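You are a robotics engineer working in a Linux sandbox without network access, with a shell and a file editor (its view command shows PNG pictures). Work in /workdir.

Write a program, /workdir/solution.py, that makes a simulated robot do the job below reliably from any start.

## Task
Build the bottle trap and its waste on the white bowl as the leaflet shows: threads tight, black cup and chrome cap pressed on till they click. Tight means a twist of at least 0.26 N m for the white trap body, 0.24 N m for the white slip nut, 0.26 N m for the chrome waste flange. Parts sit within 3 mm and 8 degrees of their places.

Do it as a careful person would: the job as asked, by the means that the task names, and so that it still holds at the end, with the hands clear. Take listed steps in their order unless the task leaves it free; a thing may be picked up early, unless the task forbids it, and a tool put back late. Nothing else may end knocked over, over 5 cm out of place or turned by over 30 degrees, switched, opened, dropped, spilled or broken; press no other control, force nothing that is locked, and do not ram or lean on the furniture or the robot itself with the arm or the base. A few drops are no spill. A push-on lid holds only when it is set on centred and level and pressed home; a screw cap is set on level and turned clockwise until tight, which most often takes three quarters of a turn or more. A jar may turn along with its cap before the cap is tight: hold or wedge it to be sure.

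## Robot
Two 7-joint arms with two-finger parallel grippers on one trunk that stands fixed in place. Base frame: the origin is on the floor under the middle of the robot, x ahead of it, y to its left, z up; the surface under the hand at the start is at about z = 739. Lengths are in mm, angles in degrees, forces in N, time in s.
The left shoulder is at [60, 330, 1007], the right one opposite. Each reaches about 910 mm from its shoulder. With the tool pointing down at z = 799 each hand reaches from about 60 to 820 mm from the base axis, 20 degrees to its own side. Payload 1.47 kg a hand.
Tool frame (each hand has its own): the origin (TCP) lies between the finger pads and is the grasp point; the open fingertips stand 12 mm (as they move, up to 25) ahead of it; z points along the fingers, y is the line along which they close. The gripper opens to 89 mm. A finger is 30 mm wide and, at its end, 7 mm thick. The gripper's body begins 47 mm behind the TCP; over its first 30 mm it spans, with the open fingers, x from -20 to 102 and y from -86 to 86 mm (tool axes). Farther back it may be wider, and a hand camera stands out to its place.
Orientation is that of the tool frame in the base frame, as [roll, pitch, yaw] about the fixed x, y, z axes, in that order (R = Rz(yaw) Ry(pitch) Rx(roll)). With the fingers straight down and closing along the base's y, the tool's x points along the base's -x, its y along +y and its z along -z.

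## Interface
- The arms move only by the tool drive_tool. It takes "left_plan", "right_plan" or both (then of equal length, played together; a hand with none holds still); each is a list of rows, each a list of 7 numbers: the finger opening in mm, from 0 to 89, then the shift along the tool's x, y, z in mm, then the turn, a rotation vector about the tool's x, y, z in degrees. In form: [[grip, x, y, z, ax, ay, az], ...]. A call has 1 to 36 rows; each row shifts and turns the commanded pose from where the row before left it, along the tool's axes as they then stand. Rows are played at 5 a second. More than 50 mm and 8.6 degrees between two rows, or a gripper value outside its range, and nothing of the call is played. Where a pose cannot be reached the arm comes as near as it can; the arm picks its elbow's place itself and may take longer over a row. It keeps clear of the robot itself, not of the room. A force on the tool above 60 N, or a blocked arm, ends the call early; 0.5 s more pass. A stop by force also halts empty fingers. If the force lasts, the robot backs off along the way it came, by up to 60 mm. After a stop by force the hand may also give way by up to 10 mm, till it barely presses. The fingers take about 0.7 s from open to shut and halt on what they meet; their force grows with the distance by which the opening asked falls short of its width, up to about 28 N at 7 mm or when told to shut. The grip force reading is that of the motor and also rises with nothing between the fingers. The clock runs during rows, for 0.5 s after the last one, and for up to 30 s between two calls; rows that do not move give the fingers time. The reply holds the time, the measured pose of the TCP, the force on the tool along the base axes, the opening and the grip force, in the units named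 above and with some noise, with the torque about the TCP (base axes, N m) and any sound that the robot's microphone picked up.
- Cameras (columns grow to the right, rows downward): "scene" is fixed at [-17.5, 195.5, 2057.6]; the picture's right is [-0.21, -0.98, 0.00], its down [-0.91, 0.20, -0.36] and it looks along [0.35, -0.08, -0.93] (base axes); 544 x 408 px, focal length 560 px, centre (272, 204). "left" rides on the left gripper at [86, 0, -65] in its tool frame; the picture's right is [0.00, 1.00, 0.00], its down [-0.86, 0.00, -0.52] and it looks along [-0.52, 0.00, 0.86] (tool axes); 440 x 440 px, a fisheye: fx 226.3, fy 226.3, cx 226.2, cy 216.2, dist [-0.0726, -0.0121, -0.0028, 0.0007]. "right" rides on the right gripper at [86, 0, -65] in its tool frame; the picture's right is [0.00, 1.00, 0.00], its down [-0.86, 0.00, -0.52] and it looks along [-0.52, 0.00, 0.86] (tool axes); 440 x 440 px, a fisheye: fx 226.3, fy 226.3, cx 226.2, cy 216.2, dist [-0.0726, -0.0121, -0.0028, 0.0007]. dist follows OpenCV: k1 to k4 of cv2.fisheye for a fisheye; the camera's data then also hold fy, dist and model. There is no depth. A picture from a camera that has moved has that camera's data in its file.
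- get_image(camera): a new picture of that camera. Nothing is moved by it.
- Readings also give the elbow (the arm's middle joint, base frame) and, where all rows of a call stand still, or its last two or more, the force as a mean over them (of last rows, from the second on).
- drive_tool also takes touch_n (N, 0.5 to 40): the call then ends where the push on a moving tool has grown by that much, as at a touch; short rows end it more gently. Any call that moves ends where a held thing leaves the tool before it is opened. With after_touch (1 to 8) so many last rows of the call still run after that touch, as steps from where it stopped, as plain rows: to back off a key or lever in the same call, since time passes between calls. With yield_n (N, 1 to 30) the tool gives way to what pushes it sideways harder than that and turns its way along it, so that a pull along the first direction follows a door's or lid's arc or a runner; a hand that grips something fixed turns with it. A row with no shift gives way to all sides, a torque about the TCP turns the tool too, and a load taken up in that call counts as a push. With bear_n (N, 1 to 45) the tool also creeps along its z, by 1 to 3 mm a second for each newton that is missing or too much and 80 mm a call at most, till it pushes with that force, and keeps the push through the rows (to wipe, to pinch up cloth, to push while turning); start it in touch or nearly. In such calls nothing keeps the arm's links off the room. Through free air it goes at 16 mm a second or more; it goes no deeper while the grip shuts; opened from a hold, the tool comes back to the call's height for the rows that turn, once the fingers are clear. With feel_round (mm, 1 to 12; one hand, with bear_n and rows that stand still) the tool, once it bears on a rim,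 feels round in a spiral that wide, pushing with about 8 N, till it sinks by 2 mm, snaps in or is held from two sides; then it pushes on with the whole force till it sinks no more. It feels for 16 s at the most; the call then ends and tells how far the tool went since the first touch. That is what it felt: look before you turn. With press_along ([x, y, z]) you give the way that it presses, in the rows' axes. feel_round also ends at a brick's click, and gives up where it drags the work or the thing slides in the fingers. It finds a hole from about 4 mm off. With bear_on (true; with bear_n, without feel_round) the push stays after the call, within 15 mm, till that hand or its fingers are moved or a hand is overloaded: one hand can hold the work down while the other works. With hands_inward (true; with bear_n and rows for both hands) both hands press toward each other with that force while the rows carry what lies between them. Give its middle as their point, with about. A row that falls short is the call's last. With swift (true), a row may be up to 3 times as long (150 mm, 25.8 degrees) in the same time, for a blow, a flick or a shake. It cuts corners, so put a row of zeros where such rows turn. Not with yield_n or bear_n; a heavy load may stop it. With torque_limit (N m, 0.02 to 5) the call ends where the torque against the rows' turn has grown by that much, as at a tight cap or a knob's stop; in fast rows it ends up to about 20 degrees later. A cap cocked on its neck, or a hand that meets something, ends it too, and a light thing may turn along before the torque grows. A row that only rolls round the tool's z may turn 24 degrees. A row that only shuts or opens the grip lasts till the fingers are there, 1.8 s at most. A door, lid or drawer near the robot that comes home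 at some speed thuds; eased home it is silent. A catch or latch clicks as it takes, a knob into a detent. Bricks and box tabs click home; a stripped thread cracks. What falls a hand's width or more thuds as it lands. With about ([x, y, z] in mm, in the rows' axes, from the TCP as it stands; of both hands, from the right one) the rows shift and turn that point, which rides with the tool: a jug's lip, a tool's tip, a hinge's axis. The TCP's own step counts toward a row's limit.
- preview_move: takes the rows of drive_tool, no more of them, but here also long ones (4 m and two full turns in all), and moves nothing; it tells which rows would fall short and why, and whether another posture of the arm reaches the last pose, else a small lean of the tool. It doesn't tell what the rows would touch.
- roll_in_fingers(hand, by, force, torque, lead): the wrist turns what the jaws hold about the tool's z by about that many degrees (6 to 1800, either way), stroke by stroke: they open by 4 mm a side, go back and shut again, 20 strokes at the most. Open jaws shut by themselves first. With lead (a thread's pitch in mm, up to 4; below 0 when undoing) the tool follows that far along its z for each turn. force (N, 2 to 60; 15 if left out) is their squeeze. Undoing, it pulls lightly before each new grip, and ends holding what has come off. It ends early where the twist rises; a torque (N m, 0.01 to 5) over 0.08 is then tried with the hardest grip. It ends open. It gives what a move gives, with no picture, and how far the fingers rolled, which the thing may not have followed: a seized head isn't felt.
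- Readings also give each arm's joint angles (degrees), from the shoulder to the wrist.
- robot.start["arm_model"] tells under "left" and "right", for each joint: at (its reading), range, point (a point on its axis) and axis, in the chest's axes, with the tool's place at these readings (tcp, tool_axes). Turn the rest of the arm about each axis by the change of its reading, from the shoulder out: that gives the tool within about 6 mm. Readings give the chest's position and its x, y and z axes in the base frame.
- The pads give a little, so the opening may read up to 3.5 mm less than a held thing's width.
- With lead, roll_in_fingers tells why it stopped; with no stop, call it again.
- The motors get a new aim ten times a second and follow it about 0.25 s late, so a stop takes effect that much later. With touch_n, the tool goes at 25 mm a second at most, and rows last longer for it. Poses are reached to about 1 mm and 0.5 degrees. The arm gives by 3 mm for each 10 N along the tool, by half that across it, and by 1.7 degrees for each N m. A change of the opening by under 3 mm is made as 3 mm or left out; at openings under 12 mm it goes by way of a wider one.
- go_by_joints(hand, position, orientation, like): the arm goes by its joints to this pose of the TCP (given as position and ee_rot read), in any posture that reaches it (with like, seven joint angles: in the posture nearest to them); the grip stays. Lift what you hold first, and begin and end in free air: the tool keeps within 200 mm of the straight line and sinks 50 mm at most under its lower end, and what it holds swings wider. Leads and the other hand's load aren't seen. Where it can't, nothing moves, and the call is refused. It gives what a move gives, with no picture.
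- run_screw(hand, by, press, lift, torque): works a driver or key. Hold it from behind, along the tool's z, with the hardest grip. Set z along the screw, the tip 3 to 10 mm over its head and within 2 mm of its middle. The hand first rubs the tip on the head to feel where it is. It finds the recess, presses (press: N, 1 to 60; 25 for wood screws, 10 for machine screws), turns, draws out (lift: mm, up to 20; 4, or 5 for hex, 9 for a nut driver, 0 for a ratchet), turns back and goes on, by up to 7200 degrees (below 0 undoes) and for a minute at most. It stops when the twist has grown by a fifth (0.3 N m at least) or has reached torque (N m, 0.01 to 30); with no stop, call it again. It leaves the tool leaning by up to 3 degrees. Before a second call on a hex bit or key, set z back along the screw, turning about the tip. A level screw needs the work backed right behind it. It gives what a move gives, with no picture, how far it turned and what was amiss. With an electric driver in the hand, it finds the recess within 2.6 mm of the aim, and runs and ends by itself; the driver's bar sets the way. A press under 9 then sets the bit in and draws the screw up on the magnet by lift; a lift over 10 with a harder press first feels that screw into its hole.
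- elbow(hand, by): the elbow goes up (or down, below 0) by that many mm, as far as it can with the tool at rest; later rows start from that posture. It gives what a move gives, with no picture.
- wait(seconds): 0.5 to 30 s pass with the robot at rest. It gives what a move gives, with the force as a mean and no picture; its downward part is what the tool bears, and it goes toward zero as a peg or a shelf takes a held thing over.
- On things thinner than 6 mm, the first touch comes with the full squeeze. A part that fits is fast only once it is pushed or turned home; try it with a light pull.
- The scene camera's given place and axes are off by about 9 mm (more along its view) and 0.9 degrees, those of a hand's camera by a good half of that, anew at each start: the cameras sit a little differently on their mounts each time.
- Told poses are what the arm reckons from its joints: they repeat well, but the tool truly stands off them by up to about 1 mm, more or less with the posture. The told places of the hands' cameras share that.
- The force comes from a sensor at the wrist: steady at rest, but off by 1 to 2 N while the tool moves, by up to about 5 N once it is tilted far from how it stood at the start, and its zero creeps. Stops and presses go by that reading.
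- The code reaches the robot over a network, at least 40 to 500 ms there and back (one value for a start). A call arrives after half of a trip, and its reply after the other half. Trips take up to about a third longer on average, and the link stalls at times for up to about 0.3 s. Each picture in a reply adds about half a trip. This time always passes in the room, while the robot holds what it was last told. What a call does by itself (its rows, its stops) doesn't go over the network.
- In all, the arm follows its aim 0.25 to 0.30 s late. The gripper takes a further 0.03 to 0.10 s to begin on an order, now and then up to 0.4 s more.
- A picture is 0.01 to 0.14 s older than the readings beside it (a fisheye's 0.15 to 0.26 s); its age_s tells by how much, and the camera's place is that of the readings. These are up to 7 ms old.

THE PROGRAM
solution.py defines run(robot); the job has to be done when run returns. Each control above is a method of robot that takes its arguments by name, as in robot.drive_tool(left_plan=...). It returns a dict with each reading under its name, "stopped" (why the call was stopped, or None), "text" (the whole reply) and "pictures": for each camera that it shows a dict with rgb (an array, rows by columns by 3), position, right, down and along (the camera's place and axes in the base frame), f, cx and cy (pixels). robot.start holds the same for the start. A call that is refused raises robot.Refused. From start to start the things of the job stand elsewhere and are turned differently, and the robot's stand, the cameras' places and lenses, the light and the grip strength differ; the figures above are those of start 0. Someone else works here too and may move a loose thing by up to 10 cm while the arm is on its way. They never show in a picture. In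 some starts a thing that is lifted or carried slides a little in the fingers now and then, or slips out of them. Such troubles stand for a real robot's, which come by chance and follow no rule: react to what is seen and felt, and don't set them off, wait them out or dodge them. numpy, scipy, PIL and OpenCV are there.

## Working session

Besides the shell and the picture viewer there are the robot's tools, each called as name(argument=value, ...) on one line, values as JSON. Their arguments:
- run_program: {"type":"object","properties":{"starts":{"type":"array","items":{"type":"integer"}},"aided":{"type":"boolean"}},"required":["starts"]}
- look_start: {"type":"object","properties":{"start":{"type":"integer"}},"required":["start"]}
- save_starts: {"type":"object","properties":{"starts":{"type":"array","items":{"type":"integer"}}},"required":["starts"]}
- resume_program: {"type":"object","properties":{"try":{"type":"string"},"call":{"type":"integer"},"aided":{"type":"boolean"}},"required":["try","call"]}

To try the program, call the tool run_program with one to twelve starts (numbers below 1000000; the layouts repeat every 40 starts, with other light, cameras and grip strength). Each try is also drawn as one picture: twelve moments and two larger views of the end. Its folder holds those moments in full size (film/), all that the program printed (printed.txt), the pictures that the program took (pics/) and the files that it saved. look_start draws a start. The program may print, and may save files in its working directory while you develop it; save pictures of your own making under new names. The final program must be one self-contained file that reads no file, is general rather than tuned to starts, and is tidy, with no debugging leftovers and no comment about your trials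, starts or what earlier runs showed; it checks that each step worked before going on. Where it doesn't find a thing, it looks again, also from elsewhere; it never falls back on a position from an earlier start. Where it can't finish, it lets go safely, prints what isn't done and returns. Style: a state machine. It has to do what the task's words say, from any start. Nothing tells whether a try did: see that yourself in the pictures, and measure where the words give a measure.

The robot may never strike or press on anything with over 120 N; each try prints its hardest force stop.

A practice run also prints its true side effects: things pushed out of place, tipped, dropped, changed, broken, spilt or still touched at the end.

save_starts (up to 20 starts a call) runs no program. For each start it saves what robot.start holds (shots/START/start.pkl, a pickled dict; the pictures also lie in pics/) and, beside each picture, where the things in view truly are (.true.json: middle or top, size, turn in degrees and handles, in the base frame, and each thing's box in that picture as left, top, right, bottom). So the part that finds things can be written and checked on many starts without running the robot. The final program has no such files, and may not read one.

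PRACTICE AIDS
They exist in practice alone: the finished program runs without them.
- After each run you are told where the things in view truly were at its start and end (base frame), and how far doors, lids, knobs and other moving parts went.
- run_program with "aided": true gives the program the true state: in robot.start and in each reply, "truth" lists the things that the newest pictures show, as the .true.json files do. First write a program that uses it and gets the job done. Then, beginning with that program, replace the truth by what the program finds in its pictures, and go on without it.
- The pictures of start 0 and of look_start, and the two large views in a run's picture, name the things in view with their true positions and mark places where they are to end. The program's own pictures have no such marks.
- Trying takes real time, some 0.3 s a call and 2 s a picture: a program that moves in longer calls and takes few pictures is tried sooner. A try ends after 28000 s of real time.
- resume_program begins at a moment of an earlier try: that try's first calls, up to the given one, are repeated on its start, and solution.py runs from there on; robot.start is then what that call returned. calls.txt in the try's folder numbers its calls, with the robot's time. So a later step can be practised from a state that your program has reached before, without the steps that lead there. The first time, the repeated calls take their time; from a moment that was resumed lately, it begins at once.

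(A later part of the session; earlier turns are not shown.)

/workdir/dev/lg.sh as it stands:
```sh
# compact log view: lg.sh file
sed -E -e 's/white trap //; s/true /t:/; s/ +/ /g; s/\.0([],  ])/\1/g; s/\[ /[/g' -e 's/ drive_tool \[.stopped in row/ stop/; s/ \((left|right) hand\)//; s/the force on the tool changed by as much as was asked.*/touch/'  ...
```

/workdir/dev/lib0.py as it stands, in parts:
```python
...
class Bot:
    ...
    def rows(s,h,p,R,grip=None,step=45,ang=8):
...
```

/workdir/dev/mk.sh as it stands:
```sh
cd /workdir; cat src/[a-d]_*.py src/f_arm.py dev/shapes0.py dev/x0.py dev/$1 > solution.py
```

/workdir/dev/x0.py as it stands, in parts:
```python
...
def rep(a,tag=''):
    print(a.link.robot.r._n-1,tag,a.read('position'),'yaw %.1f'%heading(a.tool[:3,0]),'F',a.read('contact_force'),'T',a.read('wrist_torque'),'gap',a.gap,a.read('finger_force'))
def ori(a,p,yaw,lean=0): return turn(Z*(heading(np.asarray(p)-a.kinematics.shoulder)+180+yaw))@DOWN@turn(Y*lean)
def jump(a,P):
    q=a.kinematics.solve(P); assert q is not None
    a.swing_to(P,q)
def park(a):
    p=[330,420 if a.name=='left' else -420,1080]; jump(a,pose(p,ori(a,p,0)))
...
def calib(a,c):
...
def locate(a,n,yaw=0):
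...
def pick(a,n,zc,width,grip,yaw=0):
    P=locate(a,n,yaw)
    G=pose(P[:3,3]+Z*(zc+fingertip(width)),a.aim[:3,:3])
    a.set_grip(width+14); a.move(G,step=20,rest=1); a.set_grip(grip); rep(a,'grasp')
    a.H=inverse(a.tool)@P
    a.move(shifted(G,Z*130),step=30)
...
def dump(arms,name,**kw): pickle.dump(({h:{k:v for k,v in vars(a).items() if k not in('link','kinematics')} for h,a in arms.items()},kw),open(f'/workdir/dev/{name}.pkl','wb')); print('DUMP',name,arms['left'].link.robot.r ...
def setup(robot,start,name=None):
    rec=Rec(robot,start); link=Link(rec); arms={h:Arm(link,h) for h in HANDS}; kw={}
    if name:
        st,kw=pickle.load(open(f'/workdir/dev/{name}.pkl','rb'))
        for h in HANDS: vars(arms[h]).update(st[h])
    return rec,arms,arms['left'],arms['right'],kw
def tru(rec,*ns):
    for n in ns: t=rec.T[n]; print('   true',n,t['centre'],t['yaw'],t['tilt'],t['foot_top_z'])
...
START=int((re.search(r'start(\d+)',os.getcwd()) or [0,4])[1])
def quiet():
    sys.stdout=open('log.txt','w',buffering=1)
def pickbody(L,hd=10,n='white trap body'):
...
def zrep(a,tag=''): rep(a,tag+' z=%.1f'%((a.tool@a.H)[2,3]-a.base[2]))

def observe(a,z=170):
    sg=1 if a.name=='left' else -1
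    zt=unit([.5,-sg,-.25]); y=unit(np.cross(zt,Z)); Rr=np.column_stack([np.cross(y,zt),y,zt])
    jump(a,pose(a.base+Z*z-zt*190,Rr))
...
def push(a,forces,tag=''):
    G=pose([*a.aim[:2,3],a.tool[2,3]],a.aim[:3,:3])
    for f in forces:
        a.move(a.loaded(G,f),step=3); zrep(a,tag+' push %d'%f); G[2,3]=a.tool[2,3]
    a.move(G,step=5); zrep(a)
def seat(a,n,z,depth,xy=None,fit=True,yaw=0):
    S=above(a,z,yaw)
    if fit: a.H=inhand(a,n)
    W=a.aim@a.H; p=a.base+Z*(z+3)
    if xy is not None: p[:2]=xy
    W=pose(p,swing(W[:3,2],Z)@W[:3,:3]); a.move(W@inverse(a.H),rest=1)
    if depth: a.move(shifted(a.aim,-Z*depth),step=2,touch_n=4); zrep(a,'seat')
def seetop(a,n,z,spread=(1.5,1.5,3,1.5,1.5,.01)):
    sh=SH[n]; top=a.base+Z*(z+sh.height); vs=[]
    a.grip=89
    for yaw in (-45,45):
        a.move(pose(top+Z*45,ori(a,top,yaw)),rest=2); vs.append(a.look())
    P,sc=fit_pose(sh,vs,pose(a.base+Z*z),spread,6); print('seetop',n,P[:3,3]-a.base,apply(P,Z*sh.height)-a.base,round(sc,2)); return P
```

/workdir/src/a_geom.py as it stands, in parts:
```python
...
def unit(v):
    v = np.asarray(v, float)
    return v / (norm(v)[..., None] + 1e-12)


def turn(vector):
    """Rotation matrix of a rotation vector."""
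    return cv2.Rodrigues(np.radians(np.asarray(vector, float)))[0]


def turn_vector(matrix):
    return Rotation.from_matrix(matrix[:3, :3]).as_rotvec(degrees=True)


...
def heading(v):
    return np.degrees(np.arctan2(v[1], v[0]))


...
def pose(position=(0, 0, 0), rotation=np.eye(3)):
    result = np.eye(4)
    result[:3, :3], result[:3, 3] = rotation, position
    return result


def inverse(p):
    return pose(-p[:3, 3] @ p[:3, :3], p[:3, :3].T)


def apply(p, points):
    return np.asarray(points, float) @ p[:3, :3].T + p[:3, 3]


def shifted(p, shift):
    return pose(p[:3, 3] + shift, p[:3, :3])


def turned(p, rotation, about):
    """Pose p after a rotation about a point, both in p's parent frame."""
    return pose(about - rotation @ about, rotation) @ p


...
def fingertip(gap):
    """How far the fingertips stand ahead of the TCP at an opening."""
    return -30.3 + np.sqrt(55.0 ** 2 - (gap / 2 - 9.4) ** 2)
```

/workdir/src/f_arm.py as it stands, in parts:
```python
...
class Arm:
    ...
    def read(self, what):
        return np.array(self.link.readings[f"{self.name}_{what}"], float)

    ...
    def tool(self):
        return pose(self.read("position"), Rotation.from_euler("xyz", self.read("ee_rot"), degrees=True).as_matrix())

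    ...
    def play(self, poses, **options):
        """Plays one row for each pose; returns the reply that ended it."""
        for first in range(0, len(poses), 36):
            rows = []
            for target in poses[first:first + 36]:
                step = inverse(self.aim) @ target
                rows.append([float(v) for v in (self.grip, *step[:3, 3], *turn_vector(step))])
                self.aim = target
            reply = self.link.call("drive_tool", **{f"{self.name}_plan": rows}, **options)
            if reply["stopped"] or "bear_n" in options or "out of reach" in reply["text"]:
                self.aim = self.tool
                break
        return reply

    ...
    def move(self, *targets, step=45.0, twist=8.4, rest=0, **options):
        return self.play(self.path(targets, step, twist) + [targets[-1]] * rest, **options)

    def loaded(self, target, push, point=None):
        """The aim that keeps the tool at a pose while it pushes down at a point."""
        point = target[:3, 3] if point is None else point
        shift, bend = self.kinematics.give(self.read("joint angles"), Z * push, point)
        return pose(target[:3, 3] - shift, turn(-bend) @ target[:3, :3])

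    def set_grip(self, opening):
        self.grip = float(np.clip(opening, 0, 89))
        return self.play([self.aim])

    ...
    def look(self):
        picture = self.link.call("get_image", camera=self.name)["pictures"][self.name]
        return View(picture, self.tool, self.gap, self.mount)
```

```bash
cd /workdir; for s in 244 44 84 124 164 204; do echo == $s; sh dev/lg.sh runs/015_start$s/log.txt 100 | awk '/^try/{k=$2} k<2 || /up gap|try/' | grep -v ^try; done
```

```text
== 244
rows 0.04 0 {} [0.02 -0.14 -1.54] [-0. 0. -0.12]
rows 0.04 4 {} [0.2 -0.1 -2.98] [-0.2 0.1 0.08]
rows 0.1 -4 {} [-0.38 0.15 -2.38] [0.1 -0. -0.02]
rows 0.1 4 {'torque_limit': 0.2} [0.2 -0.4 -2.78] [0.1 -0. -0.12]
rows 0.14 -4.04 {} [-0.22 0.03 -4.12] [-0. -0.1 -0.28]
 grasp gap 16.3 0 F [0.3 0. 1.6] tip 752.3 ring [0.3 -0.2 751.5] 0
 above gap 16.3 0 F [-0.2 -0.2 0.1] tip 809.3 ring [0.1 -0.6 808.5] 0
 open gap 0 22.9 F [-0.3 -0.1 0.1] tip 810.1 ring [0.1 -0.6 803.5] 2
 up gap 0 23.2 F [-0.2 0.1 -0.2] tip 834.6 ring [0.2 -0.8 803.5] 2
 grasp gap 16.3 0.1 F [-0.2 0. 0.1] tip 807.7 ring [-0.3 -0.4 803.5] 2
 above gap 16.3 0 F [0. 0. -0.3] tip 808.6 ring [0. -0.5 804.5] 2
 open gap 0 22.5 F [0. 0. 0.2] tip 809.5 ring [0. -1.5 803.5] 2
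 up gap 0 22.8 F [-0.1 0. 0.2] tip 834.8 ring [0.4 -1.7 803.5] 2
 up gap 0 20.3 F [-0.2 0. 0.2] tip 834.7 ring [-0.4 -1.1 804.5] 3
 up gap 0 22.5 F [0.3 0.1 -0.1] tip 834 ring [0.1 -1.2 803.5] 3
 up gap 0 20.8 F [-0.1 0. 0. ] tip 834.1 ring [0.7 -1.3 803.5] 4
 up gap 0 22.5 F [-0.1 -0.1 -0.1] tip 833.4 ring [-0.2 -1.5 804.5] 5
 up gap 0 22.9 F [0. 0. 0.1] tip 833.8 ring [0.4 -1. 804.5] 6
== 44
 grasp gap 18.4 0.1 F [0. -0.5 1.6] tip 752.6 ring [0. -0.2 751.5] 0
 above gap 18.4 0 F [0.2 -0.4 0.2] tip 808.7 ring [0.2 0.3 807.5] 0
 open gap 0 23 F [0.3 -0.3 0.1] tip 809.6 ring [0.2 0.3 805.5] 1
 up gap 0 23.4 F [0.2 -0.2 0. ] tip 835.1 ring [0. 0.6 805.5] 1
 grasp gap 18.4 0.1 F [0.3 -0.9 1.1] tip 807.4 ring [0.3 -0.1 805.5] 0
 above gap 18.4 0 F [0.3 -0.1 0.2] tip 808.4 ring [0.2 -0.3 807.5] 0
 open gap 0 21 F [0.5 -0.2 0.3] tip 809.5 ring [0.1 -0.3 804.5] 2
 up gap 0 20.4 F [0.4 -0.2 0.3] tip 834.7 ring [0.4 0.4 804.5] 2
 up gap 0 20.3 F [0.1 -0.6 0.2] tip 834 ring [0.2 -0.1 804.5] 1
 up gap 0 22.7 F [0.2 -0.3 0.2] tip 833.4 ring [0.6 -0.4 804.5] 1
 up gap 0 20.8 F [0. -0.6 0.2] tip 833.6 ring [0.1 -0.2 804.5] 1
 up gap 0 22.8 F [-0.1 -0.7 0. ] tip 832.6 ring [0.1 -0.1 804.5] 1
 up gap 0 23.3 F [-0.2 -0.5 -0.1] tip 832.7 ring [1.8 0.3 804.5] 1
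== 84
 grasp gap 32.4 2.2 F [0. -1.4 1.4] tip 752.9 ring [-0.3 0.2 751.5] 0
 above gap 32.1 2.2 F [-0.2 0. -0.1] tip 810.4 ring [-0.5 0. 808.5] 0
 step gap 36 0.8 F [-0.1 0.1 -0.1] tip 810.7 ring [-0.5 0. 806.5] 2
 step gap 39.3 0 F [0.1 0.3 0.5] tip 811.4 ring [-1.6 -1.1 805.5] 15
 step gap 42 0.5 F [-0.2 0.1 0.2] tip 811.4 ring [-1.5 -2.1 806.5] 17
 step gap 45.3 0 F [-0.2 -0.1 0.2] tip 811.9 ring [-1.6 -1.2 806.5] 17
 open gap 57.3 0.1 F [-0.1 0. 0. ] tip 813.8 ring [0.3 2.8 804.5] 13
 up gap 57.3 0 F [-0.2 0. -0.1] tip 838.3 ring [0.4 2.9 804.5] 13
== 124
 grasp gap 31.5 1.6 F [0.5 0.1 1.7] tip 753.6 ring [0.4 0.5 751.5] 0
 above gap 31.5 1.2 F [0.2 0.2 -0.2] tip 815.8 ring [0.6 0.5 813.5] 0
 step gap 34.3 0 F [0.1 0. 0. ] tip 815.8 ring [0.6 0.4 803.5] 5
 step gap 37.1 0.1 F [0.2 0.2 -0.1] tip 816.1 ring [-0.4 0.4 803.5] 5
 step gap 40.2 0.1 F [0.2 0.1 -0.1] tip 816.4 ring [-0.4 0.4 803.5] 5
 step gap 43 0.1 F [0.1 0. -0.2] tip 816.6 ring [-0.4 0.4 803.5] 5
 open gap 58.1 0 F [0.3 0.2 -0.1] tip 818.9 ring [-0.4 0.4 803.5] 5
 up gap 58.1 0.1 F [0.1 -0.1 0. ] tip 844.3 ring [0.3 0.7 803.5] 5
 grasp gap 31.5 1.3 F [-1.8 -2.2 3.9] tip 812.5 ring [5.6 8.3 805.5] 11
 above gap 31.1 0 F [-0.1 0.1 0. ] tip 819.7 ring [1.6 2. 803.5] 5
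 step gap 33.9 0.1 F [0. -0.1 0.1] tip 819.9 ring [1.6 2.1 803.5] 5
 step gap 37.1 0.1 F [0. 0. 0.1] tip 820.2 ring [1.6 2. 803.5] 5
 step gap 39.9 0 F [-0.1 0. 0.1] tip 820.4 ring [1.6 2. 803.5] 5
 step gap 43 0 F [-0.1 0.1 0. ] tip 820.7 ring [1.6 2. 803.5] 5
 open gap 58.4 0.1 F [0. -0.1 0.3] tip 823.1 ring [1.6 2. 803.5] 5
 up gap 58.4 0.1 F [0.2 -0.1 0.3] tip 847.9 ring [1.3 2. 803.5] 5
 up gap 59.1 0.1 F [0. -0.1 0. ] tip 847.9 ring [1.6 2.3 803.5] 5
 up gap 58.4 0 F [0.1 -0.1 0. ] tip 847.3 ring [1.8 2.8 803.5] 5
 up gap 58.4 0 F [0.3 0. 0. ] tip 847 ring [1.9 3. 803.5] 5
 up gap 58.1 0.2 F [0.1 0.1 0. ] tip 846.7 ring [2.5 3.5 803.5] 4
 up gap 58.8 0.1 F [0.1 0.2 0.3] tip 846.8 ring [1.6 2.8 803.5] 5
== 164
 grasp gap 24 28 F [-0.3 1. 2.4] tip 751.8 ring [0.3 -0.2 751.5] 0
 above gap 24 27.6 F [0.1 -0.1 0.1] tip 814.5 ring [0.3 0.1 813.5] 0
 step gap 28.1 3 F [-0.1 0. 0. ] tip 814.6 ring [-0.3 0.1 810.5] 0
 step gap 32.5 7.4 F [-0.1 0. 0.3] tip 814.8 ring [1.7 2.1 807.5] 7
 step gap 35.2 0 F [-0.1 -0.1 0.3] tip 815.1 ring [2.7 3.1 807.5] 8
 step gap 38 0.1 F [-0.2 -0.2 0.6] tip 815.4 ring [3.7 5.2 807.5] 8
 open gap 59.6 0.5 F [-0.2 0.2 0.6] tip 818.2 ring [9. 13.8 810.5] 9
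 up gap 59.6 0.1 F [-0.2 -0.1 0.2] tip 843.9 ring [9.9 14.4 835.5] 10
== 204
 grasp gap 31.6 2.1 F [-0.7 -1.4 2.9] tip 751.7 ring [0.5 0.1 751.5] 0
 above gap 30.8 0.1 F [0. -0.1 -0.2] tip 814.7 ring [85.3 68.6 751.5] 0
 open gap 62 0 F [-0.1 -0.2 -0.2] tip 818.6 ring [85.3 68.6 751.5] 0
 up gap 62 0.1 F [-0.3 -0.1 -0.4] tip 843.7 ring [85.4 68.7 751.5] 0
```

```bash
cd /workdir && python3 - <<'EOF'
s=open('src/f_arm.py').read()
s=s.replace('''                rows.append([float(v) for v in (self.grip, *step[:3, 3], *turn_vector(step))])
                self.aim = target
''','''                shift, twist = step[:3, 3].round(1), turn_vector(step).round(1)
                rows.append([float(v) for v in (self.grip, *shift, *twist)])
                self.aim = self.aim @ pose(shift, turn(twist))
''')
open('src/f_arm.py','w').write(s)
s=open('dev/x0.py').read()
s+='''
def inside(a,n,g,depth=1.5):
    P=locate(a,n); G=pose(P[:3,3]+Z*(25+depth),a.aim[:3,:3]); a.grip=0; a.move(shifted(G,Z*12),step=20,rest=3); a.move(G,step=2,touch_n=2); rep(a,'in tip=%.1f'%(a.tool[2,3]-24.3-P[2,3])); a.set_grip(g); rep(a,'spread'); a.H=inverse(a.tool)@P
    return G
def yawof(a): return heading(a.tool[:3,0])
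def level(a,G): return pose([*G[:2,3],a.tool[2,3]],turn(Z*(yawof(a)-heading(G[:3,0])))@G[:3,:3])
def roll(a,ang):
    E=a.aim; m=int(abs(ang)/23)+1; a.play([E@pose(rotation=turn(-Z*ang*(i+1)/m)) for i in range(m)]+[E@pose(rotation=turn(-Z*ang))])
def runon(a,n,width,f0,tq,strokes=6,rows=36):
    rec=a.link.robot
    for k in range(strokes):
        G=a.aim; a.set_grip(0); a.move(a.loaded(G,f0),step=4); y0=yawof(a)
        r=a.play([a.loaded(turned(G,turn(-Z*8*i),G[:3,3]),f0+i*.06) for i in range(1,rows+1)],torque_limit=tq); rep(a,'turned %.0f'%((y0-yawof(a))%360))
        a.look(); tru(rec,n,'white trap bowl')
        a.move(level(a,G),step=5); a.set_grip(width+12)
        ang=(heading(G[:3,0])-yawof(a)+20)%360-20
        if r['stopped']: return ang
        roll(a,ang)
    return 0
def nip(a,n,f,tq=.36,cnt=10):
    rec=a.link.robot; G=a.aim; a.set_grip(0); a.move(a.loaded(G,f),step=4); rep(a,'press %d'%f)
    for i in range(cnt):
        G=turned(G,turn(-Z*6),G[:3,3]); a.move(a.loaded(G,f),twist=3.1); rep(a)
        if a.read('wrist_torque')[2]>tq: break
    a.look(); tru(rec,*{n,'white trap bowl','white trap body'})
    a.move(level(a,G),step=5); rep(a,'unloaded')
def tips(a,z,gap,forces,xy=None):
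    p=a.base+Z*(z+4+fingertip(gap))
    if xy is not None: p[:2]=xy
    a.move(pose(p+Z*6,a.aim[:3,:3])); a.set_grip(gap); a.H=pose(Z*fingertip(gap)); a.move(pose(p-Z*20,a.aim[:3,:3]),step=2,touch_n=3); zrep(a,'tips'); push(a,forces); z=(a.tool@a.H)[2,3]-a.base[2]; a.move(shifted(a.aim,Z*30),rest=1); return z
def holdoutlet(a,B):
    d=B[:3,0]*[1,1,0]; z=unit(-unit(d)-Z); y=unit(np.cross(Z,z)); Rr=np.column_stack([np.cross(y,z),y,z]); G=pose(apply(B,[42,0,33])-z*24,Rr)
    a.set_grip(55); jump(a,shifted(G,-z*70)); print(a.read('joint angles')); a.move(G,step=15,rest=1); rep(a,'at outlet'); a.set_grip(0); rep(a,'hold')
def letgo(a): a.set_grip(55); a.move(shifted(a.aim,-a.aim[:3,2]*80))
'''
open('dev/x0.py','w').write(s)
EOF
cat > dev/e12.py <<'EOF'
def run(robot):
    quiet(); rec,arms,L,R,_=setup(robot,4); v=START//40%4
    c=np.array(rec.T['white trap bowl']['centre'])-Z*28
    park(L); calib(R,c); park(R); calib(L,c)
    n='green bowl seal'; G=inside(L,n,19); L.move(shifted(G,Z*130),step=30); seat(L,n,56,10,fit=False); push(L,(10,20)); L.set_grip(0); zrep(L)
    tips(L,64,38,(20,30,40,45)); L.look(); tru(rec,n,'white trap bowl'); L.move(shifted(L.aim,Z*80)); L.grip=89
    n='white trap body'; pickbody(L,(10,-20,-60,40)[v])
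    L.move(shifted(L.aim,-Z*16),step=1,touch_n=3); zrep(L)
    L.set_grip(62); L.move(shifted(L.aim,-L.aim[:3,2]*40),rest=1); L.look(); tru(rec,n,'white trap bowl')
    L.move(shifted(L.aim,Z*60)); top=L.base+Z*136
    jump(L,pose(top+Z*90,ori(L,top,150))); L.move(pose(top+Z*3.5,L.aim[:3,:3]),step=20,rest=1)
    ang=runon(L,n,41.5,22,.12); roll(L,ang); nip(L,n,48)
    ang=(rec.T[n]['yaw']-90)%360
    if ang>200: L.set_grip(54); roll(L,-200); L.set_grip(0); ang-=360
    L.move(*[L.aim@pose(rotation=turn(Z*ang*k/2)) for k in (1,2)]); L.set_grip(62)
    L.move(shifted(L.aim,Z*60)); jump(L,pose(top+Z*60,ori(L,top,0))); L.look(); tru(rec,n,'white trap bowl'); zb=rec.T[n]['centre'][2]-42-L.base[2]; park(L)
    dump(arms,f's_body_{START}')
    n='grey inlet pipe'; pick(R,n,75,32,0); R.move(shifted(R.aim,Z*30)); seat(R,n,zb+84,70); push(R,(8,12)); zp=(R.tool@R.H)[2,3]-R.base[2]
    R.set_grip(46); R.move(shifted(R.aim,Z*35)); zp=tips(R,zp+97,16,(10,15,20,20,25,25,30,35,40))-95; P=seetop(R,n,zp); tru(rec,n); R.move(shifted(R.aim,Z*20-Y*150)); observe(R)
    dump(arms,f's_pipe_{START}',P=P,zb=zb,zp=zp)
    n='blue cone washer'
    for k in range(3):
        G=inside(L,n,(4,6,4,6)[v],(4,4,2,2)[v]); L.move(shifted(L.aim,Z*8),rest=1); L.look(); tru(rec,n)
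        if k==2: break
        L.set_grip(0); L.move(shifted(L.aim,Z*8),rest=1); L.look(); tru(rec,n); L.move(shifted(L.aim,Z*60)); L.grip=89
    L.move(shifted(L.aim,Z*130),step=30); seat(L,n,zp+95,12,apply(P,Z*95)[:2],False); R.look(); tru(rec,n); L.set_grip(0); zrep(L); R.look(); tru(rec,n)
    L.move(shifted(L.aim,Z*40),rest=1); L.look(); tru(rec,n,'grey inlet pipe')
    dump(arms,f's_washer_{START}',P=P,zb=zb,zp=zp)
EOF
sh dev/mk.sh e12.py
```

```text
(no output)
```

run_program(starts=[164,44,84,124], aided=true)

```text
start 164: the program ran to its end; ended at 329 s after 205 calls; force stops 0; side effects: none; picture: runs/016_start164/film.png
truly, at the start (base frame, mm): green bowl seal middle [615.0, 60.0, 756.0], turned 135.0 degrees; grey inlet pipe middle [547.0, -109.0, 799.0], turned -69.0 degrees; blue cone washer middle [371.0, 266.0, 756.0], turned -57.0 degrees; yellow basin gasket middle [373.0, -126.0, 757.0], turned 146.0 degrees; teal hair catcher middle [392.0, -222.0, 773.0], turned -165.0 degrees; white trap body middle [544.0, 228.0, 776.0], turned -43.0 degrees; white slip nut middle [348.0, -42.0, 761.0], turned -105.0 degrees; black waste cup middle [568.0, -322.0, 774.0], turned 61.0 degrees; chrome waste flange middle [464.0, -309.0, 767.0], turned -160.0 degrees; chrome waste cap middle [493.0, -206.0, 761.0], turned 85.0 degrees; white trap bowl middle [532.0, -13.0, 779.0], turned -89.0 degrees; trap parts board middle [487.0, -13.0, 755.0], turned -89.0 degrees
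truly, at the end (base frame, mm): grey inlet pipe middle [532.0, -13.0, 897.0], turned -59.0 degrees; blue cone washer middle [379.0, 266.0, 756.0], turned -59.0 degrees; yellow basin gasket middle [373.0, -126.0, 757.0], turned 146.0 degrees; teal hair catcher middle [392.0, -222.0, 773.0], turned -165.0 degrees; white trap body middle [532.0, 1.0, 837.0], turned 90.0 degrees; white slip nut middle [348.0, -42.0, 761.0], turned -105.0 degrees; black waste cup middle [568.0, -322.0, 774.0], turned 61.0 degrees; chrome waste flange middle [464.0, -309.0, 767.0], turned -160.0 degrees; chrome waste cap middle [493.0, -206.0, 761.0], turned 85.0 degrees; white trap bowl middle [532.0, -13.0, 779.0], turned -52.0 degrees; trap parts board middle [487.0, -13.0, 755.0], turned -89.0 degrees; trap leaflet middle [787.0, -21.0, 875.0], turned -88.0 degrees

start 44: the program ran to its end; ended at 318 s after 208 calls; force stops 0; side effects: none; picture: runs/016_start44/film.png
truly, at the start (base frame, mm): green bowl seal middle [615.0, 60.0, 756.0], turned 135.0 degrees; grey inlet pipe middle [547.0, -109.0, 799.0], turned -69.0 degrees; blue cone washer middle [371.0, 266.0, 756.0], turned -57.0 degrees; yellow basin gasket middle [373.0, -126.0, 757.0], turned 146.0 degrees; teal hair catcher middle [392.0, -222.0, 773.0], turned -165.0 degrees; white trap body middle [544.0, 231.0, 776.0], turned -42.0 degrees; white slip nut middle [348.0, -42.0, 761.0], turned -105.0 degrees; black waste cup middle [568.0, -322.0, 774.0], turned 61.0 degrees; chrome waste flange middle [464.0, -309.0, 767.0], turned -160.0 degrees; chrome waste cap middle [493.0, -206.0, 761.0], turned 85.0 degrees; white trap bowl middle [532.0, -13.0, 779.0], turned -89.0 degrees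; trap parts board middle [487.0, -13.0, 755.0], turned -89.0 degrees
truly, at the end (base frame, mm): grey inlet pipe middle [532.0, -12.0, 918.0], turned -67.0 degrees; blue cone washer middle [375.0, 267.0, 756.0], turned -60.0 degrees; yellow basin gasket middle [373.0, -126.0, 757.0], turned 146.0 degrees; teal hair catcher middle [392.0, -222.0, 773.0], turned -165.0 degrees; white trap body middle [533.0, 1.0, 837.0], turned 88.0 degrees; white slip nut middle [348.0, -42.0, 761.0], turned -105.0 degrees; black waste cup middle [568.0, -322.0, 774.0], turned 61.0 degrees; chrome waste flange middle [464.0, -309.0, 767.0], turned -160.0 degrees; chrome waste cap middle [493.0, -206.0, 761.0], turned 85.0 degrees; white trap bowl middle [532.0, -12.0, 779.0], turned -21.0 degrees; trap parts board middle [487.0, -13.0, 755.0], turned -89.0 degrees; trap leaflet middle [787.0, -21.0, 875.0], turned -88.0 degrees

start 84: the program ran to its end; ended at 314 s after 213 calls; force stops 0; side effects: none; picture: runs/016_start84/film.png
truly, at the start (base frame, mm): green bowl seal middle [615.0, 60.0, 756.0], turned 135.0 degrees; grey inlet pipe middle [547.0, -109.0, 799.0], turned -69.0 degrees; blue cone washer middle [371.0, 266.0, 756.0], turned -57.0 degrees; yellow basin gasket middle [373.0, -126.0, 757.0], turned 146.0 degrees; teal hair catcher middle [392.0, -222.0, 773.0], turned -165.0 degrees; white trap body middle [543.0, 230.0, 776.0], turned -42.0 degrees; white slip nut middle [348.0, -42.0, 761.0], turned -105.0 degrees; black waste cup middle [568.0, -322.0, 774.0], turned 61.0 degrees; chrome waste flange middle [464.0, -309.0, 767.0], turned -160.0 degrees; chrome waste cap middle [493.0, -206.0, 761.0], turned 85.0 degrees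; white trap bowl middle [532.0, -13.0, 779.0], turned -89.0 degrees; trap parts board middle [487.0, -13.0, 755.0], turned -89.0 degrees; trap leaflet middle [787.0, -21.0, 875.0], turned -88.0 degrees
truly, at the end (base frame, mm): grey inlet pipe middle [532.0, -13.0, 898.0], turned -60.0 degrees; blue cone washer middle [374.0, 267.0, 756.0], turned -57.0 degrees; yellow basin gasket middle [373.0, -126.0, 757.0], turned 146.0 degrees; teal hair catcher middle [392.0, -222.0, 773.0], turned -165.0 degrees; white trap body middle [532.0, 1.0, 838.0], turned 90.0 degrees; white slip nut middle [348.0, -42.0, 761.0], turned -105.0 degrees; black waste cup middle [568.0, -322.0, 774.0], turned 61.0 degrees; chrome waste flange middle [464.0, -309.0, 767.0], turned -160.0 degrees; chrome waste cap middle [493.0, -206.0, 761.0], turned 85.0 degrees; white trap bowl middle [532.0, -13.0, 779.0], turned -95.0 degrees; trap parts board middle [487.0, -13.0, 755.0], turned -89.0 degrees; trap leaflet middle [787.0, -21.0, 875.0], turned -88.0 degrees

start 124: the program ran to its end; ended at 301 s after 204 calls; force stops 0; side effects: none; picture: runs/016_start124/film.png
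truly, at the start (base frame, mm): green bowl seal middle [615.0, 60.0, 756.0], turned 135.0 degrees; grey inlet pipe middle [547.0, -109.0, 799.0], turned -69.0 degrees; blue cone washer middle [371.0, 266.0, 756.0], turned -57.0 degrees; yellow basin gasket middle [373.0, -126.0, 757.0], turned 146.0 degrees; teal hair catcher middle [392.0, -222.0, 773.0], turned -165.0 degrees; white trap body middle [543.0, 230.0, 776.0], turned -42.0 degrees; white slip nut middle [348.0, -42.0, 761.0], turned -105.0 degrees; black waste cup middle [568.0, -322.0, 774.0], turned 61.0 degrees; chrome waste flange middle [464.0, -309.0, 767.0], turned -160.0 degrees; chrome waste cap middle [493.0, -206.0, 761.0], turned 85.0 degrees; white trap bowl middle [532.0, -13.0, 779.0], turned -89.0 degrees; trap parts board middle [487.0, -13.0, 755.0], turned -89.0 degrees; trap leaflet middle [787.0, -21.0, 875.0], turned -88.0 degrees
truly, at the end (base frame, mm): grey inlet pipe middle [531.0, -13.0, 897.0], turned -60.0 degrees; blue cone washer middle [368.0, 270.0, 756.0], turned -56.0 degrees; yellow basin gasket middle [373.0, -126.0, 757.0], turned 146.0 degrees; teal hair catcher middle [392.0, -222.0, 773.0], turned -165.0 degrees; white trap body middle [532.0, 1.0, 837.0], turned 90.0 degrees; white slip nut middle [348.0, -42.0, 761.0], turned -105.0 degrees; black waste cup middle [568.0, -322.0, 774.0], turned 61.0 degrees; chrome waste flange middle [464.0, -309.0, 767.0], turned -160.0 degrees; chrome waste cap middle [493.0, -206.0, 761.0], turned 85.0 degrees; white trap bowl middle [532.0, -13.0, 779.0], turned -85.0 degrees; trap parts board middle [487.0, -13.0, 755.0], turned -89.0 degrees; trap leaflet middle [787.0, -21.0, 875.0], turned -88.0 degrees
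```

```bash
cd /workdir; sh dev/lg.sh runs/016_start44/log.txt
```

```text
33 in tip=2.1 [614.8 59.6 777.7] yaw -26.1 F [0.4 -0.5 0.7] T [0.07 0.06 -0.01] gap 0 22.4
34 spread [614.8 59.6 777.9] yaw -26.1 F [0.3 -0.6 0.4] T [0.08 0.04 -0.01] gap 18.4 0.1
 # 39 stop 6: touch
38 seat z=54.3 [532.4 -13.1 832.2] yaw -35.9 F [0.1 -0.5 0.7] T [0.06 -0.01 -0.01] gap 18.4 0.0
39 push 10 z=54.1 [532. -13.1 832. ] yaw -35.9 F [-0.2 -0.2 9.7] T [0.11 -0.01 0. ] gap 18.4 0.1
40 push 20 z=52.1 [532. -13. 830.] yaw -35.9 F [1.3 -0.9 14.3] T [0.12 0. -0.01] gap 18.4 0.0
41 z=52.2 [531.9 -12.9 830.1] yaw -35.9 F [0.4 -0.6 1.1] T [0.08 0.02 -0.01] gap 18.4 0.0
42 z=52 [531.7 -12.9 829.9] yaw -35.9 F [0.1 -0.4 0.2] T [0.05 0.01 -0.01] gap 0 22.4
 # 46 stop 9: touch
45 tips z=62 [531.8 -12.8 837.2] yaw -35.9 F [-0.1 -0.7 0.9] T [0.11 0.02 -0.01] gap 38.1 0.2
46 push 20 z=61.3 [531.5 -12.7 836.5] yaw -35.9 F [0.5 -0.1 16.5] T [0.16 0.08 -0.01] gap 38.8 2.1
47 push 30 z=58.8 [531.7 -12.9 834. ] yaw -35.9 F [1.3 -1.2 22.2] T [-0.01 -0.01 0. ] gap 39.4 4.2
48 push 40 z=58.3 [531.9 -12.8 833.5] yaw -35.9 F [-1.1 0.7 34.6] T [0.1 0.2 -0.02] gap 40.8 7.9
49 push 45 z=58 [531.8 -13. 833.2] yaw -35.9 F [-2.1 1.4 40.1] T [0.16 0.11 0. ] gap 41.5 9.7
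50 z=59.4 [531.7 -12.5 834.6] yaw -35.9 F [0.6 -1.3 2.2] T [0.04 0.03 -0.01] gap 38.1 0.1
 # 52 stop 2: the held thing left the tool; the commanded pose is now the measured one']
 t:green bowl seal [532, -13, 806] 123 0 [801, 810]
 t:bowl [532, -12, 779] -89 0 [751, 807]
64 grasp [501. 203.9 784.7] yaw 47.7 F [-0.1 -0.6 -0.1] T [0. 0.02 -0.01] gap 41.1 27.5
inhand body [61.99 0.31 65.41] -> [62.45 0.03 65.21] [0.32 1.05 0.42] 0.83
 # 71 stop 14: touch
70 z=51.7 [521.3 -8.5 892.6] yaw 159.5 F [-0.6 -0.5 0.1] T [0.01 -0.08 0.08] gap 41.1 28.0
 t:body [540, -1, 845] 59 0 [803, 887]
 t:bowl [532, -13, 779] -89 0 [751, 807]
79 turned 288 [531.3 -13.5 888.6] yaw -173.8 F [0.5 -0.5 20.4] T [0. 0.06 0.01] gap 41.1 27.6
 t:body [523, -3, 843] 131 0 [801, 885]
 t:bowl [532, -13, 779] -91 0 [751, 807]
86 turned 288 [531. -13.4 885.1] yaw -173.8 F [0.5 -0.6 19.5] T [0.03 -0.02 0.01] gap 41.5 27.6
 t:body [519, -18, 841] -157 0 [799, 883]
 t:bowl [531, -13, 779] -93 0 [751, 807]
93 turned 288 [531.4 -12.9 883.2] yaw -173.6 F [0.9 -0.8 20.6] T [0. 0.05 -0.01] gap 42.2 28.0
 t:body [532, -27, 839] -85 0 [797, 881]
 t:bowl [531, -13, 779] -95 0 [751, 807]
 # 101 stop 34: the torque grew by the amount asked; the commanded pose is now the measured one']
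100 turned 256 [531.2 -13. 881.6] yaw -141.5 F [0.2 0.4 0.9] T [0.15 0.07 -0.02] gap 41.5 28.2
 t:body [545, -7, 837] 22 0 [795, 880]
 t:bowl [532, -12, 779] -91 0 [751, 807]
106 press 48 [532.6 -13.1 880.9] yaw 114 F [-0.8 0.5 40.8] T [0.14 0.12 -0.01] gap 42.5 28.1
107 [532.6 -13.2 880.9] yaw 109 F [0. 0.1 40.9] T [0.07 0.29 0.32] gap 42.5 27.8
108 [532.7 -14.2 880.6] yaw 102.7 F [0.3 -1.2 40.1] T [0.07 0.17 0.25] gap 42.5 27.9
109 [532.2 -15.1 880.5] yaw 96.3 F [0.8 -2.7 40. ] T [0.16 0.05 0.2 ] gap 42.5 28.5
110 [532. -14.6 880. ] yaw 90.7 F [-1.3 -0.9 40.7] T [0.13 0.06 0.32] gap 42.8 28.0
111 [532. -14.3 879.7] yaw 85.1 F [-1.7 -0.5 40. ] T [0.14 0.04 0.49] gap 43.5 28.1
 t:body [546, -9, 837] 11 0 [795, 879]
 t:bowl [532, -12, 779] -97 0 [751, 807]
113 unloaded [532.3 -14. 881.5] yaw 84.8 F [-0.4 -1.4 2.6] T [0.08 0.19 0. ] gap 41.5 26.9
 t:body [533, 1, 837] 88 0 [795, 879]
 t:bowl [533, -12, 779] -21 0 [751, 807]
130 grasp [547. -109.3 850.7] yaw 24.3 F [-0.1 0. 0.1] T [0.03 -0.01 0. ] gap 32 27.4
inhand grey inlet pipe [0.08 0.11 99.71] -> [-0.34 0.3 97.09] [-0.35 -0.24 0. ] 0.91
 # 137 stop 6: touch
136 seat z=124.6 [532.1 -13.3 972.8] yaw 33.9 F [-0.2 -0.2 0.5] T [0.01 0. 0. ] gap 31.3 27.0
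137 push 8 z=124.5 [532.1 -13.2 972.7] yaw 33.9 F [0.1 -0.4 7.7] T [-0.05 0.08 0.01] gap 31.3 27.3
138 push 12 z=124.4 [531.9 -12.8 972.6] yaw 33.9 F [0.2 -0.3 9.9] T [0. -0.01 -0.02] gap 31.3 26.9
139 z=124.5 [531.9 -13. 972.7] yaw 33.9 F [0.3 0.4 0.7] T [0. 0.01 0.01] gap 31.3 27.3
 # 145 stop 9: touch
144 tips z=220.2 [532.7 -12.5 996. ] yaw 33.9 F [0.1 0.1 0.7] T [-0.03 0.03 0.01] gap 15.6 0.1
145 push 10 z=220 [532.5 -12.4 995.8] yaw 33.9 F [0.1 -0.1 9.4] T [-0.07 0.03 0. ] gap 15.6 0.1
146 push 15 z=219.9 [532.3 -12.6 995.7] yaw 33.9 F [0.5 -0.2 13. ] T [-0.06 0.04 0.01] gap 15.6 0.0
147 push 20 z=219.3 [532.1 -12.9 995.1] yaw 34 F [0.3 0.2 17.3] T [-0.01 0.03 0.01] gap 16 0.4
148 push 20 z=219.3 [532.1 -12.9 995.1] yaw 34 F [0.1 0.3 17.2] T [-0.04 0.02 0. ] gap 16 0.4
149 push 25 z=218.6 [532.1 -12.9 994.4] yaw 33.9 F [0.4 0.5 21.1] T [-0.08 0.02 0. ] gap 16 1.6
150 push 25 z=218.6 [532.1 -13. 994.4] yaw 33.9 F [0.8 0.6 21. ] T [-0.07 0.06 0.01] gap 16 1.3
151 push 30 z=216.9 [532.4 -12.4 992.7] yaw 33.9 F [0.6 0.2 24.4] T [-0.04 0.07 0.01] gap 16 1.1
152 push 35 z=216 [532.5 -12.7 991.8] yaw 33.9 F [-0.6 -0.4 30.9] T [-0.03 0.07 0.01] gap 16.3 1.9
153 push 40 z=214.7 [532.6 -12.1 990.5] yaw 33.9 F [0.6 -0.5 33.7] T [-0.04 0.07 0.01] gap 16.3 1.8
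154 z=215.1 [532.5 -12.3 990.9] yaw 33.9 F [0.5 0.3 2. ] T [-0.04 0.03 0.01] gap 15.6 0.0
seetop grey inlet pipe [-0.07 0.02 117.52] [-0.27 0.22 212.52] 0.83
 t:grey inlet pipe [532, -12, 918] -67 0 [871, 966]
168 in tip=4.9 [371.8 265.8 780.7] yaw -11.5 F [0.2 -0.6 0.6] T [0.09 0.04 0. ] gap 0 23.1
169 spread [371.8 265.8 780.9] yaw -11.5 F [-0.1 -0.4 1. ] T [0.06 0. 0. ] gap 4.8 0.1
 t:blue cone washer [371, 266, 764] -57 0 [759, 768]
 t:blue cone washer [371, 266, 756] -60 0 [751, 760]
182 in tip=5 [371.8 266.1 780.6] yaw -11.7 F [0.3 -0.6 0.6] T [0.09 0.04 0. ] gap 0 22.5
183 spread [371.6 266.1 780.5] yaw -11.7 F [0. -0.6 0.8] T [0.09 0.02 0. ] gap 4.4 0.1
 t:blue cone washer [372, 266, 764] -58 0 [759, 768]
 t:blue cone washer [373, 266, 756] -62 0 [751, 760]
 # 197 stop 7: touch
196 in tip=6.7 [373.5 265.2 782.4] yaw -11.6 F [0. -0.7 0.4] T [0.11 0.01 0. ] gap 0 22.4
197 spread [373.4 266. 784.9] yaw -11.7 F [-1.4 -0.5 6. ] T [0.1 0.09 -0.01] gap 4.4 0.1
 t:blue cone washer [375, 267, 756] -60 0 [751, 760]
203 seat z=206.5 [531.9 -11.8 991.3] yaw -36 F [-0.1 -0.6 0.5] T [0.09 -0.02 0. ] gap 6.1 0.1
 t:blue cone washer [375, 267, 756] -60 0 [751, 760]
205 z=206.2 [531.8 -11.8 991. ] yaw -36 F [-0.1 -0.7 0.5] T [0.1 -0.01 0. ] gap 0 22.4
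 t:blue cone washer [375, 267, 756] -60 0 [751, 760]
 t:blue cone washer [375, 267, 756] -60 0 [751, 760]
 t:grey inlet pipe [532, -12, 918] -67 0 [871, 966]
```

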